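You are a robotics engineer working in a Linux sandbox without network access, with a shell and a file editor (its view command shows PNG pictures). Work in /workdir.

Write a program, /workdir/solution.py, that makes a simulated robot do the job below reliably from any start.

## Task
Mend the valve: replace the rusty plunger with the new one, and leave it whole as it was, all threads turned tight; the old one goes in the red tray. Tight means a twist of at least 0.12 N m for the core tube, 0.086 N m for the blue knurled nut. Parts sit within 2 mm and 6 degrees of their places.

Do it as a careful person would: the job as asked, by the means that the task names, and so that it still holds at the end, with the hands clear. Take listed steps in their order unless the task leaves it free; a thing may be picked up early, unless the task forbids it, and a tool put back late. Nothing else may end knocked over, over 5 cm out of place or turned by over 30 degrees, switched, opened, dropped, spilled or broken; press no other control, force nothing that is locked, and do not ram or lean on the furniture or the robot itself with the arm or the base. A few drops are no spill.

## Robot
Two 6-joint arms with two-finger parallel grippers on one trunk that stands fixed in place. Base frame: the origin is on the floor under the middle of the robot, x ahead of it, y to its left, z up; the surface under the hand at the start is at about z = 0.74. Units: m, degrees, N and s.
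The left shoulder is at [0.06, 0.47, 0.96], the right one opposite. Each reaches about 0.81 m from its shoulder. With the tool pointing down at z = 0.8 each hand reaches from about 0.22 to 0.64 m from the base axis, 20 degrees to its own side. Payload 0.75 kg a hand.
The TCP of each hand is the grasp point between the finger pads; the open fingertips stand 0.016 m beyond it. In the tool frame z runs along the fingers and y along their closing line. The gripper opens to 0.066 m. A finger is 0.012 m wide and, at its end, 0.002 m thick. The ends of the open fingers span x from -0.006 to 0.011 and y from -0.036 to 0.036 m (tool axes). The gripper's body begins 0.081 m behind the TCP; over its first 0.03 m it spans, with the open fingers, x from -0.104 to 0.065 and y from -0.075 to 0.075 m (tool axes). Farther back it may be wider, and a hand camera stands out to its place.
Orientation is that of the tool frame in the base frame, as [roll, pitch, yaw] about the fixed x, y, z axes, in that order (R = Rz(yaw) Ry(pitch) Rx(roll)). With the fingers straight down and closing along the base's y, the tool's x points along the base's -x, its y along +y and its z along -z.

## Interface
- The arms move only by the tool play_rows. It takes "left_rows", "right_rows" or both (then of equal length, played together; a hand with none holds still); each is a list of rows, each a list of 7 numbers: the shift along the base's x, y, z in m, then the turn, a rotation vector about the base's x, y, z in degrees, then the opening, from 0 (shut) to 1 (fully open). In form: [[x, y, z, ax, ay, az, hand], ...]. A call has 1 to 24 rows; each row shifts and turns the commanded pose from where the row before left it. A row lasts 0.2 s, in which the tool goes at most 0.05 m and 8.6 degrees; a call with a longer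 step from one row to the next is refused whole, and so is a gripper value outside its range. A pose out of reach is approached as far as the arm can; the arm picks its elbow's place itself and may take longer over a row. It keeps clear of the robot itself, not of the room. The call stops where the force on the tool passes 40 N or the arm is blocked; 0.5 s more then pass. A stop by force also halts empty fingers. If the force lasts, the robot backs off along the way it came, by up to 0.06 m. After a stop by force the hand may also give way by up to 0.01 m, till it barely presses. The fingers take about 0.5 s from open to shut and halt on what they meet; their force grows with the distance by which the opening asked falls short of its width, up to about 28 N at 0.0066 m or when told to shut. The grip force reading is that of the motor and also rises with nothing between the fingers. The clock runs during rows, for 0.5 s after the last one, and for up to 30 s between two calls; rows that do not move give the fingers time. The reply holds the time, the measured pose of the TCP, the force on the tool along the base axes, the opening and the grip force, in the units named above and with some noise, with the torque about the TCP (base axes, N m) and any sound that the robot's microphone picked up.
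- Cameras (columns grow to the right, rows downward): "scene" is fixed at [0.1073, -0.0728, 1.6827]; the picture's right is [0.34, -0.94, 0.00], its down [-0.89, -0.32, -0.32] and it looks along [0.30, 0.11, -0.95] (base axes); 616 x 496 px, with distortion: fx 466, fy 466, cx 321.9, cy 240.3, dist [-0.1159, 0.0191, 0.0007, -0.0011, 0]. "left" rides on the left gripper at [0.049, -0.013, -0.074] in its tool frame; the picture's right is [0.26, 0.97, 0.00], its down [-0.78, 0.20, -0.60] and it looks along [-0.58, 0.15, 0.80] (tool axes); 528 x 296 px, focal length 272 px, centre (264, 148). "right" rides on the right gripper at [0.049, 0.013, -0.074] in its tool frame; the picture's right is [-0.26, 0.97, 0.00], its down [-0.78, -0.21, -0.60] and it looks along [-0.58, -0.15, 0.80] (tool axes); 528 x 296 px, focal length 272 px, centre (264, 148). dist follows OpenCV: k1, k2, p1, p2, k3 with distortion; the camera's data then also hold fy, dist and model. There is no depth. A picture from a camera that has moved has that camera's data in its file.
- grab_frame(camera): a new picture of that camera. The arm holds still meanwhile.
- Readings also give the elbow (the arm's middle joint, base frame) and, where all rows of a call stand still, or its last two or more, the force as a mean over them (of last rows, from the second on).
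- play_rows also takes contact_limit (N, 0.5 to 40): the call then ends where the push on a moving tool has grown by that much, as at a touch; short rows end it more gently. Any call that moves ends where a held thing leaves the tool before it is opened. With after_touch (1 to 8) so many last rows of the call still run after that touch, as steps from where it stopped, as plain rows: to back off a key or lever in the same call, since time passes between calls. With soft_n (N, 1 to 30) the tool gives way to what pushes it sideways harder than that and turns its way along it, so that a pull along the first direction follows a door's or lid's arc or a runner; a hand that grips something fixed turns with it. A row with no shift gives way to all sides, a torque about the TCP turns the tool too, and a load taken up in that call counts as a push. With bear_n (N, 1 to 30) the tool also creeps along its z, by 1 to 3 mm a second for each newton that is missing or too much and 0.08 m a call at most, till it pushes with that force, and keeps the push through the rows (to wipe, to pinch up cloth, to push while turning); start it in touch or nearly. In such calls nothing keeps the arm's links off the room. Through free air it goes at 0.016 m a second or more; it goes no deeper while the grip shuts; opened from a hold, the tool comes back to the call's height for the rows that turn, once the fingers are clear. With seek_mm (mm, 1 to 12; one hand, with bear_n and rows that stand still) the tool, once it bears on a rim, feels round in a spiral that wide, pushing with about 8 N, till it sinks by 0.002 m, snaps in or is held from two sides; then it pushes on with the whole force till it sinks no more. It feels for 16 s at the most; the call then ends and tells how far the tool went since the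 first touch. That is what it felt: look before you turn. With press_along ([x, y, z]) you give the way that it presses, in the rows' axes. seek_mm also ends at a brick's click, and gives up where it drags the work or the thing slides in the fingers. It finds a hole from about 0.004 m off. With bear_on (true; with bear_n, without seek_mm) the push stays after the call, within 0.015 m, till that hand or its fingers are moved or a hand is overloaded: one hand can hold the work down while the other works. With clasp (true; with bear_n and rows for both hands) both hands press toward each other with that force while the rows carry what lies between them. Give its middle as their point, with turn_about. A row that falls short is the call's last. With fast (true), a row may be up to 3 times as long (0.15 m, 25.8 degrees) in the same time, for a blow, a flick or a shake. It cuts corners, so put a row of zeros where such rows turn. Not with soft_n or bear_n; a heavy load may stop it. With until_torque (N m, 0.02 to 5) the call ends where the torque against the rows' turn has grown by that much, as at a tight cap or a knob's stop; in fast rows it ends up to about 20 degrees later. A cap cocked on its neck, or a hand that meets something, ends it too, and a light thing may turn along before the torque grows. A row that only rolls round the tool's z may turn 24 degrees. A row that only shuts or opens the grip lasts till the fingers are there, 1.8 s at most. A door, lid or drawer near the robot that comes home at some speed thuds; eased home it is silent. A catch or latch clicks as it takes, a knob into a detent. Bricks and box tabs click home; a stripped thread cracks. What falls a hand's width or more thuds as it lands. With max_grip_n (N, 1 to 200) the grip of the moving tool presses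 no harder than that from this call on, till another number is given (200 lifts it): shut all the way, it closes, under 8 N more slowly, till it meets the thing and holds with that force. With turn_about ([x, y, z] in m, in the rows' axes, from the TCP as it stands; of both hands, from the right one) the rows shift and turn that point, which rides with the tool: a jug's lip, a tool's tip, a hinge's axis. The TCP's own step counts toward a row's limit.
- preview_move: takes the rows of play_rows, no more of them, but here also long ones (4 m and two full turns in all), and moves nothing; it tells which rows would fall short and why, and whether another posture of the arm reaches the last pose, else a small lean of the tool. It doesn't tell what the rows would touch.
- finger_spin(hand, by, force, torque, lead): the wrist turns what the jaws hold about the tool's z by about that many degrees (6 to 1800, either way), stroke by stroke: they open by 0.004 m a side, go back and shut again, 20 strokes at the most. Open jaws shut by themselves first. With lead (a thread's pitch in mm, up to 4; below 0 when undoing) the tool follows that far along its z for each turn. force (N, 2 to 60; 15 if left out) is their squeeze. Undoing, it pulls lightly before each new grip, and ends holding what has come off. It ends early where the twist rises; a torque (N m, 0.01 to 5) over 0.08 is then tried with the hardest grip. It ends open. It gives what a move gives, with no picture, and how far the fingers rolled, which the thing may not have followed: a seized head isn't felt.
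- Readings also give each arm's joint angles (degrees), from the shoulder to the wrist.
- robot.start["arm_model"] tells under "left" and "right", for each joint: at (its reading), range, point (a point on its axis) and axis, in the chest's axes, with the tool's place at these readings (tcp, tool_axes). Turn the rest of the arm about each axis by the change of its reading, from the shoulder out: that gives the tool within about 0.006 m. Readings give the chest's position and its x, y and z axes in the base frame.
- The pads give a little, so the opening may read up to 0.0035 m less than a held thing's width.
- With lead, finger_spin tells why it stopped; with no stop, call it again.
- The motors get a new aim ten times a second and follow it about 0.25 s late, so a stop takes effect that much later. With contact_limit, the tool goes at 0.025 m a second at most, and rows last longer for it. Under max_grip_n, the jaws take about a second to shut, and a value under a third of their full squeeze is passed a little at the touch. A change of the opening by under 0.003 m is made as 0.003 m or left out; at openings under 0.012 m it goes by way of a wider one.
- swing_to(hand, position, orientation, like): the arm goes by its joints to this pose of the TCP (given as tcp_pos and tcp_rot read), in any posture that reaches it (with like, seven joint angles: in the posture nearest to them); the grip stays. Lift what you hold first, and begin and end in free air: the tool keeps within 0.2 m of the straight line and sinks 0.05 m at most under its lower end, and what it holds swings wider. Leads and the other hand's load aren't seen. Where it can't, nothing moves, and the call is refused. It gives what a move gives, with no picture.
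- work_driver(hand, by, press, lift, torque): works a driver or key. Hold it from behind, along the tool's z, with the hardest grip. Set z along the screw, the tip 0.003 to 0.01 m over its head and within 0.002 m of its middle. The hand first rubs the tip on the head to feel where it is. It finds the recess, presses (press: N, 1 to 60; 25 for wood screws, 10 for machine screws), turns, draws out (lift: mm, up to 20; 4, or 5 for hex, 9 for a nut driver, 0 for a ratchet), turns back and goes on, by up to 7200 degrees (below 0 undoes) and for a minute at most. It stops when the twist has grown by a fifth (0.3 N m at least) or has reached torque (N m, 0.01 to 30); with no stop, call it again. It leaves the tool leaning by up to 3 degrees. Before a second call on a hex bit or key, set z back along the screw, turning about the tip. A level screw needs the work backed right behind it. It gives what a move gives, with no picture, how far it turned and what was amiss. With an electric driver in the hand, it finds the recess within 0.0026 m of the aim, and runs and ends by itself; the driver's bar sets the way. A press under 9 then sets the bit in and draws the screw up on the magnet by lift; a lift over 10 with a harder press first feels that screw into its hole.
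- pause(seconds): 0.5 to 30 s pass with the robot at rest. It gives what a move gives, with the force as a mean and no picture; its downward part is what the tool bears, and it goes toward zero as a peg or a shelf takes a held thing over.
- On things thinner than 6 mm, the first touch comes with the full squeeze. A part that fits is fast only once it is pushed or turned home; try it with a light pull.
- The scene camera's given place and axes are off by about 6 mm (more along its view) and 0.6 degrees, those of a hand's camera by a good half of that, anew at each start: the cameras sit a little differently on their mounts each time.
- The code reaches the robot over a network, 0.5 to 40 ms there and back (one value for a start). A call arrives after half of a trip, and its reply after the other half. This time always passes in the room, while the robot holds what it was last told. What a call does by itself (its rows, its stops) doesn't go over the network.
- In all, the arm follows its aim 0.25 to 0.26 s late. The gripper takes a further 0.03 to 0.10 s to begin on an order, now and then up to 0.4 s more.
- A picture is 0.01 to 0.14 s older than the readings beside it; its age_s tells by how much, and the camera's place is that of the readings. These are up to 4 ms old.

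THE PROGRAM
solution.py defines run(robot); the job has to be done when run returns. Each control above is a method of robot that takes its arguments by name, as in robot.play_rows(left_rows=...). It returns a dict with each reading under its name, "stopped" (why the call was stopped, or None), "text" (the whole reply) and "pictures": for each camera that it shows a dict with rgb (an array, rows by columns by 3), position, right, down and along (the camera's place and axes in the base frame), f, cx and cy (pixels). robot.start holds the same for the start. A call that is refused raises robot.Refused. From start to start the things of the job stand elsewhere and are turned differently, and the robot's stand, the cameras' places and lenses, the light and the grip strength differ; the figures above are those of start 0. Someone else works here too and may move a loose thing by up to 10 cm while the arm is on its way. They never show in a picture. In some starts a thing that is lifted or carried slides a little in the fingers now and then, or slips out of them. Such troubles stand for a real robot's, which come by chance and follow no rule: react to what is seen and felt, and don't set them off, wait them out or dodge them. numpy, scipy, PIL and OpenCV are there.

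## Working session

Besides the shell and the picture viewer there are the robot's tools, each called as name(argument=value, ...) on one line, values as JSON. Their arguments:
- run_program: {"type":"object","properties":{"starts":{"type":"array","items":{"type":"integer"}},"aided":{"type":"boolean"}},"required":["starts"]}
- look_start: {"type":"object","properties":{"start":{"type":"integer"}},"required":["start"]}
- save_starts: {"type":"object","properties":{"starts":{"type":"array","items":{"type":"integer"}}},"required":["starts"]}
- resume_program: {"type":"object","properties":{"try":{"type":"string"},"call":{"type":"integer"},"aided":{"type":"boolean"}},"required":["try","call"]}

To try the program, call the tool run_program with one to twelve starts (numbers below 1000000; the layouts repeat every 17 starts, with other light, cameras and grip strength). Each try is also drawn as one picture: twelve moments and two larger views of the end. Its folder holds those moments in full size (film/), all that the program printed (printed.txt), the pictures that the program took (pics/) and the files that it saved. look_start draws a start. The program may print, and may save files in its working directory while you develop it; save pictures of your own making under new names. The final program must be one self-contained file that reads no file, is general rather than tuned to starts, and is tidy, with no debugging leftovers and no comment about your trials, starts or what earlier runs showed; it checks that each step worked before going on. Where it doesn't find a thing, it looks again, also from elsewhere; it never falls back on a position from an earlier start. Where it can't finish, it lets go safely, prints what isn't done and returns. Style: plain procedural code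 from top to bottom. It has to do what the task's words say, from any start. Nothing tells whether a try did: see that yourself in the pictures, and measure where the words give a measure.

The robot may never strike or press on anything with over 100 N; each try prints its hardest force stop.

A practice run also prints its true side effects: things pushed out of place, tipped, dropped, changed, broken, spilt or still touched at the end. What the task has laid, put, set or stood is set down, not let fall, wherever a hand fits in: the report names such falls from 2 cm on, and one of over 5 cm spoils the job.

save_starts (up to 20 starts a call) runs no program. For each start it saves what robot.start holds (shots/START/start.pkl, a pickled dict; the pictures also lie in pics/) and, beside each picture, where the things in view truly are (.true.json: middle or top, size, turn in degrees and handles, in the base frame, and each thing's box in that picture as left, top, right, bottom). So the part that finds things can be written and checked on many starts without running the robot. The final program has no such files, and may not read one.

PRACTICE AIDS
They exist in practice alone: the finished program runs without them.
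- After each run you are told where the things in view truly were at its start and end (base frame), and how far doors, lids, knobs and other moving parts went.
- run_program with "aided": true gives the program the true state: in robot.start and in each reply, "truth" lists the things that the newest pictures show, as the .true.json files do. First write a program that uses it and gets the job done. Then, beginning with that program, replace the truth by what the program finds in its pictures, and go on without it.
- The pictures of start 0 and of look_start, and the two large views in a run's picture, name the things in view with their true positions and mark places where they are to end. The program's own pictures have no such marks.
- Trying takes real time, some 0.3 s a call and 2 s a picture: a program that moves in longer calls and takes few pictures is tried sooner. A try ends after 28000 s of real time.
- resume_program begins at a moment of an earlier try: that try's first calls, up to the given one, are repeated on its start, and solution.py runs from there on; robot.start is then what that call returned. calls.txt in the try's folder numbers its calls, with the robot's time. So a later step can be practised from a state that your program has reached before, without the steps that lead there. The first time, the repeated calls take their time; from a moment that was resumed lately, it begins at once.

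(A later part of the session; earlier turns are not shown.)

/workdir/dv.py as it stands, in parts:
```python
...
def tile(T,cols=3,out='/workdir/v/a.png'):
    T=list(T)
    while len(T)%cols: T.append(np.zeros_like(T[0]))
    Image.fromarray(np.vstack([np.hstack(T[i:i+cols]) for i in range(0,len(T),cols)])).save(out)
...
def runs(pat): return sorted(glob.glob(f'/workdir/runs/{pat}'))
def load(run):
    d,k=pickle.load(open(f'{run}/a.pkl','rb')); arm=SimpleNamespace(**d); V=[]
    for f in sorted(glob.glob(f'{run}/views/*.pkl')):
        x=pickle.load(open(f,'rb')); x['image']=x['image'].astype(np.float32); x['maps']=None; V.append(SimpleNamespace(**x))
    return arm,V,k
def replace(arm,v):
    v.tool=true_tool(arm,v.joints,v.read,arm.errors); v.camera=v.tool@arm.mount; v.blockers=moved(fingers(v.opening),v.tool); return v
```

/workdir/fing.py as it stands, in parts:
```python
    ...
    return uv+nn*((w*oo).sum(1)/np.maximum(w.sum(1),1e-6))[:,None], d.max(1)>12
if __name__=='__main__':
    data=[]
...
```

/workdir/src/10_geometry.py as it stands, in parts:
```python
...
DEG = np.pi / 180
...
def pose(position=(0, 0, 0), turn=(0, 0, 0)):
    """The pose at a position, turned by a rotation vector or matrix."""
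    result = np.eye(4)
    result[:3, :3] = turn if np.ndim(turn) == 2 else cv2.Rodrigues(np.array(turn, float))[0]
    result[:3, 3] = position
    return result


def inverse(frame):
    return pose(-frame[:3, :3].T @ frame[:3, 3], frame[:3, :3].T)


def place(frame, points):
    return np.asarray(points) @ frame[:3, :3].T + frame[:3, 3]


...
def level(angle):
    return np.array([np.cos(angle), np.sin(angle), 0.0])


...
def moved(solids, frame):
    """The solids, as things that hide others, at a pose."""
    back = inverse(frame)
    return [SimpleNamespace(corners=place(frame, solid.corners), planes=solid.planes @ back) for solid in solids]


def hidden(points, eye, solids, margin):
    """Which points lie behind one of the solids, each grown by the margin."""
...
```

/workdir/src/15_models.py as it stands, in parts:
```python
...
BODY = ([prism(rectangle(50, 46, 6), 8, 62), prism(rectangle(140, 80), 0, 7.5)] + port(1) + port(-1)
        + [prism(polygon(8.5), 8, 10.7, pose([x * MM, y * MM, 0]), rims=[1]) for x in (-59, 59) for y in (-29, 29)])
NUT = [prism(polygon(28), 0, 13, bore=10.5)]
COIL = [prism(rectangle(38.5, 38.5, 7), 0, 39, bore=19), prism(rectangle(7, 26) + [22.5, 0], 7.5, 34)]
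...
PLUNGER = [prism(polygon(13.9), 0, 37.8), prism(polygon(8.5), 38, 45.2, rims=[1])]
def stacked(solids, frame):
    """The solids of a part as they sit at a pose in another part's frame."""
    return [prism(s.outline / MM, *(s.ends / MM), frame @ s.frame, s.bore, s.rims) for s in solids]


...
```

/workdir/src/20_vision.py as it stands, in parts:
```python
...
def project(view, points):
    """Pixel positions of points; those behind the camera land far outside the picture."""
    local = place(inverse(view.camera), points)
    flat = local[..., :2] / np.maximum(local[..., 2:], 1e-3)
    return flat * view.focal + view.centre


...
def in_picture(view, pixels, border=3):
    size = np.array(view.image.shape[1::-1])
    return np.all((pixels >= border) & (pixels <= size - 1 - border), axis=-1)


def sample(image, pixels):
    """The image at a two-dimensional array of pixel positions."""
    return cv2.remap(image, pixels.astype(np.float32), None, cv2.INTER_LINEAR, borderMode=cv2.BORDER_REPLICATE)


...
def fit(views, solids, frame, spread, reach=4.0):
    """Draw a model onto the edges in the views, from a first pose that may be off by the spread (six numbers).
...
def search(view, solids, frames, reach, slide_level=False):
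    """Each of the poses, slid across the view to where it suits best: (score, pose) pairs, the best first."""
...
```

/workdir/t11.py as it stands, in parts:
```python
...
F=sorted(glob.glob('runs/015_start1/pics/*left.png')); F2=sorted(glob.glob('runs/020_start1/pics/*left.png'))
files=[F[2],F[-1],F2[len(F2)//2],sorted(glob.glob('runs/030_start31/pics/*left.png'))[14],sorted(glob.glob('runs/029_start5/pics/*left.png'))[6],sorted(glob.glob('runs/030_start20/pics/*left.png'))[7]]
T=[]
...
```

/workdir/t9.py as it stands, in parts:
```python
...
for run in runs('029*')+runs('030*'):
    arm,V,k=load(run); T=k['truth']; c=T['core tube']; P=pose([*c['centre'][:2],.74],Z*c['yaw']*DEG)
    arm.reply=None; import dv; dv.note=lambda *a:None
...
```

View /workdir/v/a.png

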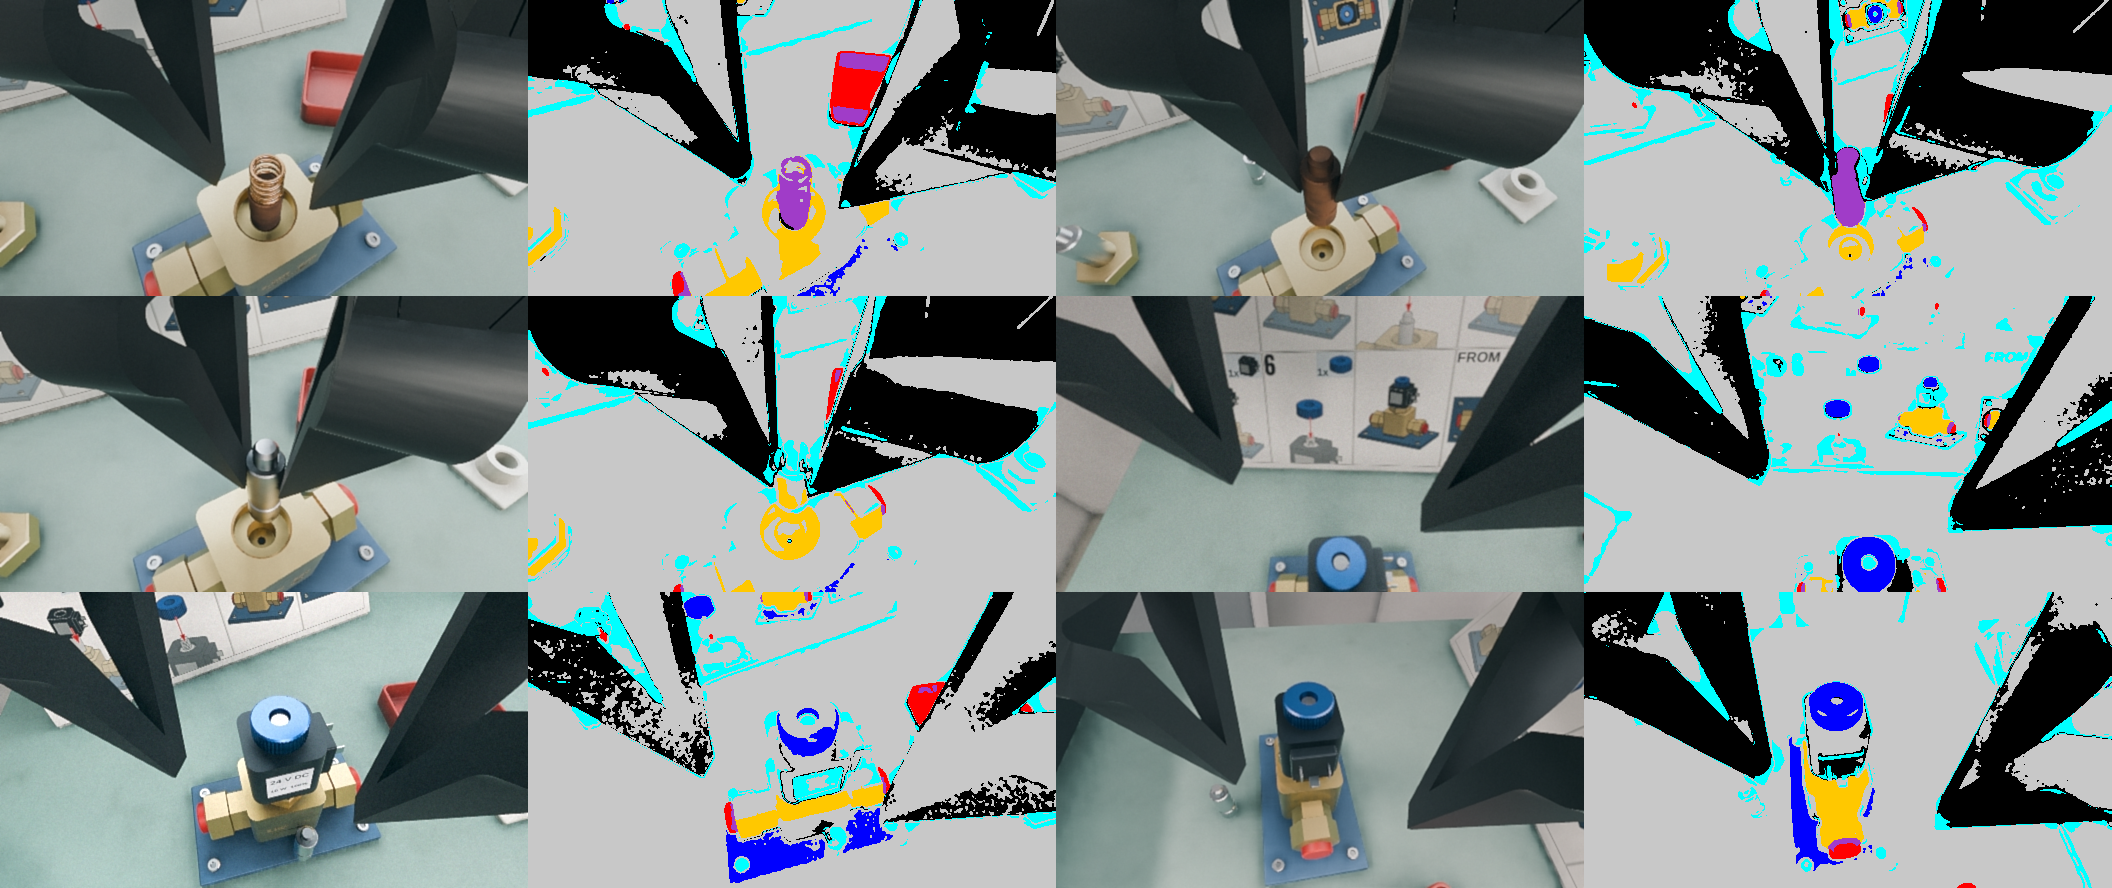

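```bash
cd /workdir; cat > t12.py <<'E'
from dv import *
import time
C=pickle.load(open('cal.pkl','rb'))
WHOLE=BODY+stacked(COIL,pose([0,0,.074]))+stacked(NUT,pose([0,0,.113]))
def colours(view):
    l=np.log(cv2.GaussianBlur(view.image,(0,0),1.0)+8); g=l[...,1]
    around=np.log(cv2.medianBlur(view.image[...,1].astype(np.uint8),31)+8.)
    return np.dstack([l[...,0]-g,l[...,2]-g,g,g-around]).astype(np.float32)
def tmap(V,W):
    g=np.arange(-.45,.45,.005); G=W[:3,3]+np.dstack([*np.meshgrid(g,g,indexing='ij'),np.zeros((len(g),len(g)))]); r=np.linalg.norm(G-W[:3,3],axis=2); S=[]
    for v in V:
        px=project(v,G); ok=in_picture(v,px)&~hidden(G.reshape(-1,3),v.camera[:3,3],v.blockers,.002).reshape(r.shape)
        S.append(np.where(ok[...,None],sample(v.colours,px),np.nan))
    S=np.array(S); t=np.nanmedian(S[:,(r>.085)&(r<.15)].reshape(-1,4),0); d=S-t
    like=(d[...,0]<.035)&(d[...,0]>-.18)&(abs(d[...,1])<.06)&(d[...,2]>-.9); seen=~np.isnan(d[...,0])
    free=cv2.morphologyEx((like.sum(0)>.35*np.maximum(seen.sum(0),1)).astype(np.uint8),cv2.MORPH_OPEN,np.ones((5,5)))
    lab=cv2.connectedComponents(free)[1]; free=lab==np.bincount(lab[(r<.15)&(lab>0)]).argmax()
    return G,free
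def rests(p):
    return [pose(p)]+[pose(p+Z*.007,Z*a*DEG)@pose([-.023,0,0],Y*np.pi/2) for a in range(0,360,30)]
if __name__=='__main__':
  T=[]
  for run in runs('029*')+runs('030*'):
    t0=time.time(); arm,V,k=load(run); arm.errors,arm.mount,W=C[run]; tr=k['truth']; c=tr['core tube']; P=pose([*c['centre'][:2],.74],Z*c['yaw']*DEG)
    V=V[3:]
    for v in V: replace(arm,v); v.colours=colours(v); v.blockers+=moved(WHOLE,W)
    G,free=tmap(V,W); true=place(W@inverse(P),tr['new plunger']['centre'])
    loc=place(inverse(W),G); plate=(abs(loc[...,0])<.07)&(abs(loc[...,1])<.04)
    ok=cv2.dilate(free.astype(np.uint8),np.ones((5,5)))>0
    cells=(G+Z*.0075*plate[...,None])[::4,::4][(ok|plate)[::4,::4]]
    cand=[]
    for v in V:
        r,b,g,cc=np.moveaxis(v.colours,2,0); m=cv2.blur(((abs(cc)>0.13)&(r>-0.2)&(r<0.07)&(abs(b)<0.12)).astype(np.float32),(21,21))
        mid=cells+Z*.02; px=project(v,mid); d=np.linalg.norm(mid-v.camera[:3,3],axis=1)
        use=in_picture(v,px,8)&(d<.42)&~hidden(mid,v.camera[:3,3],v.blockers,.001)&(sample(m,px[None])[0]>.04)
        for p,dd in zip(cells[use],d[use]):
            s,f=search(v,PLUNGER,rests(p),int(.012*v.focal/dd)+1,True)[0]; cand.append((s,f,v))
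    n=len(cand); cand.sort(key=lambda c:-c[0]); res=[]; t1=time.time()
    for s,f,v in cand[:60]:
        ctr=place(f,Z*.023)
        if any(np.linalg.norm(ctr-q[2])<.004 for q in res): continue
        f=fit([v],PLUNGER,f,[.003,.003,.0005,.005,.005,.2],2.5).pose
        f=fit(V,PLUNGER,f,[.003,.003,.001,.005,.005,.2],2.5); res.append((f.score,s,place(f.pose,Z*.023),f.count))
    res.sort(key=lambda c:-c[0])
    print(run[-8:],n,f'{t1-t0:.0f}s {time.time()-t1:.0f}s',' '.join(f'{a:.2f}/{s:.2f}/{n}/{np.linalg.norm(p-true)*1e3:.0f}' for a,s,p,n in res[:7]),'| true',[(f'{a:.2f}/{s:.2f}') for a,s,p,n in res if np.linalg.norm(p-true)<.006][:1],flush=True)
    T.append(cv2.resize((free*255).astype(np.uint8)[::-1,::-1],None,fx=1.5,fy=1.5,interpolation=cv2.INTER_NEAREST))
  tile(T,6)
E
time python3 t12.py
```

```text
9_start0 451 9s 5s 0.46/0.43/94/164 0.38/0.43/165/95 0.35/0.42/159/93 0.35/0.45/233/335 0.34/0.40/157/93 0.32/0.51/249/323 0.32/0.41/158/249 | true []
_start12 464 9s 4s 0.45/0.50/266/2 0.39/0.41/146/212 0.39/0.42/146/212 0.37/0.43/180/286 0.37/0.39/99/300 0.36/0.41/147/212 0.35/0.46/266/214 | true ['0.45/0.50']
9_start2 476 9s 4s 0.66/0.38/130/1 0.46/0.43/163/86 0.46/0.38/163/86 0.42/0.40/167/86 0.40/0.51/274/183 0.39/0.38/141/55 0.38/0.47/230/140 | true ['0.66/0.38']
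9_start5 460 9s 4s 0.60/0.49/262/1 0.47/0.43/237/6 0.44/0.39/240/148 0.44/0.40/240/148 0.43/0.40/171/254 0.41/0.50/255/170 0.41/0.45/176/256 | true ['0.60/0.49']
9_start7 357 7s 5s 0.45/0.45/40/133 0.39/0.44/244/183 0.39/0.38/137/151 0.38/0.45/158/128 0.37/0.46/242/182 0.34/0.40/247/187 0.30/0.62/277/188 | true []
9_start9 425 8s 5s 0.59/0.47/22/65 0.59/0.42/64/124 0.46/0.41/134/277 0.44/0.39/191/303 0.44/0.41/114/277 0.42/0.49/240/188 0.41/0.45/238/193 | true []
_start20 463 9s 4s 0.54/0.39/323/1 0.45/0.43/143/171 0.45/0.45/31/86 0.42/0.46/243/153 0.41/0.59/251/171 0.40/0.44/134/171 0.40/0.56/245/165 | true ['0.54/0.39']
_start31 460 8s 4s 0.56/0.40/246/1 0.51/0.52/77/166 0.47/0.43/101/132 0.44/0.38/86/223 0.40/0.41/90/172 0.37/0.49/86/161 0.36/0.38/90/136 | true ['0.56/0.40']
_start33 459 8s 5s 0.59/0.43/33/84 0.49/0.48/262/110 0.45/0.40/256/235 0.38/0.40/18/60 0.37/0.53/259/124 0.37/0.39/211/8 0.35/0.46/224/3 | true ['0.35/0.46']
_start40 548 10s 5s 0.46/0.38/101/138 0.43/0.44/203/188 0.42/0.40/169/71 0.42/0.44/288/174 0.39/0.42/223/212 0.38/0.48/202/354 0.38/0.39/187/135 | true []
_start47 449 8s 4s 0.68/0.37/277/1 0.56/0.41/182/49 0.48/0.38/67/195 0.45/0.38/194/283 0.44/0.37/192/285 0.41/0.44/241/136 0.39/0.40/148/284 | true ['0.68/0.37']
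_start49 420 8s 4s 0.48/0.40/224/211 0.48/0.50/223/212 0.47/0.53/219/213 0.46/0.42/148/87 0.46/0.47/276/187 0.46/0.49/277/187 0.45/0.44/204/220 | true []
real	2m35.426s
user	2m51.820s
sys	0m2.089s
```

View /workdir/v/a.png

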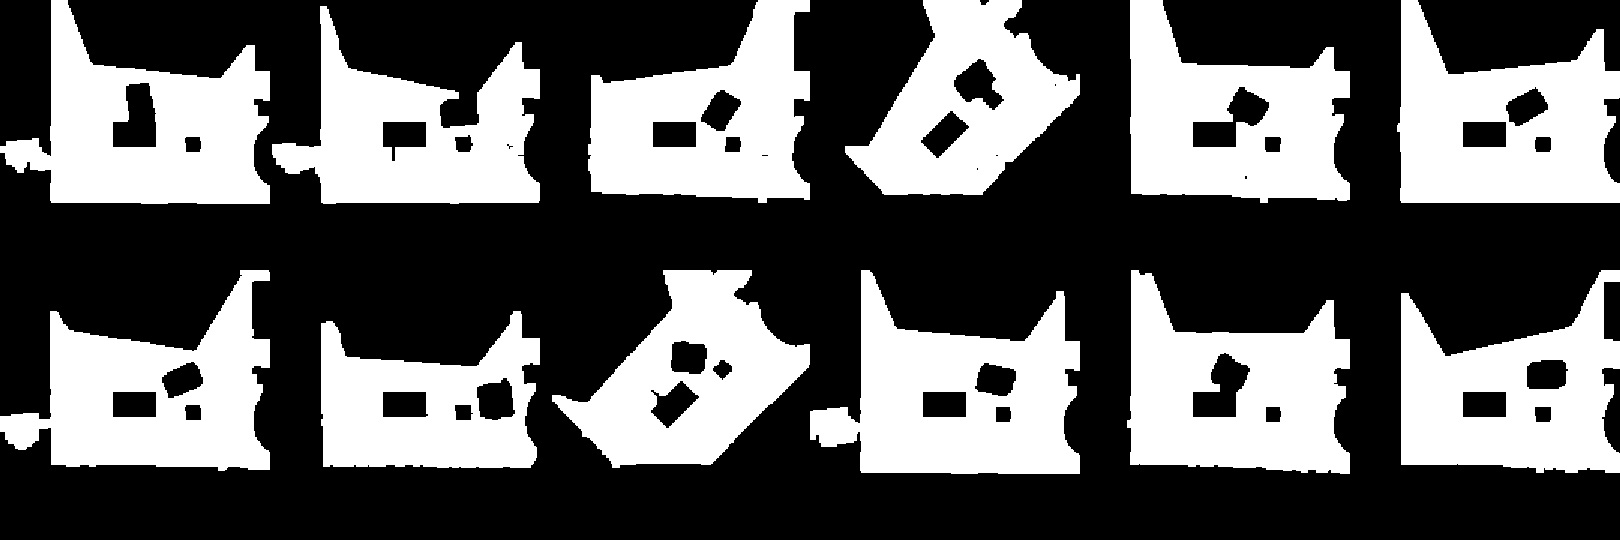

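```bash
cd /workdir; cat > t13.py <<'E'
from t12 import *
def silhouette(view,solids,grow):
    m=np.zeros(view.image.shape[:2],np.uint8)
    for s in solids:
        px=project(view,s.corners)
        cv2.fillConvexPoly(m,cv2.convexHull(np.clip(px,-5e3,5e3).round().astype(np.int32)),1)
    return cv2.dilate(m,np.ones((2*grow+1,)*2))>0
def odd(v,t,W):
    r,b,g,c=np.moveaxis(v.colours-t*[1,1,1,0],2,0)
    plain=(r<.035)&(r>-.18)&(abs(b)<.06)&(g>-.9)&(abs(c)<.11)
    plate=silhouette(v,moved(BODY[1:2],W),3)
    known=silhouette(v,moved(BODY[:1]+WHOLE[2:],W),3)|silhouette(v,v.blockers[:2],5)
    plain=np.where(plate,(b>.1)|((r<.035)&(r>-.18)&(abs(b)<.1)&(g>-.9)&~silhouette(v,moved(BODY[1:2],W),0)),plain)
    return ~plain&~known,known
if __name__=='__main__':
  T=[]
  for run,ks in (('029_start5',(5,6,9)),('029_start12',(4,7,9)),('030_start33',(4,6,12)),('030_start40',(4,11,12)),('029_start7',(7,11,12))):
    run=runs(run)[0]; arm,V,k=load(run); arm.errors,arm.mount,W=C[run]
    for v in V: replace(arm,v); v.colours=colours(v)
    t=np.median(sample(V[4].colours,project(V[4],W[:3,3]+np.array([[level(a)*.11 for a in np.arange(60)*.1]])))[0],0)
    for k in ks:
        v=V[k]; o,kn=odd(v,t,W); im=v.image.astype(np.uint8).copy(); im[o]=im[o]//2+np.array([127,0,127],np.uint8); im[kn]//=3; T.append(im[::-1,::-1])
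  tile(T,3)
E
time python3 t13.py
```

```text
real	0m1.686s
user	0m1.775s
sys	0m0.088s
```

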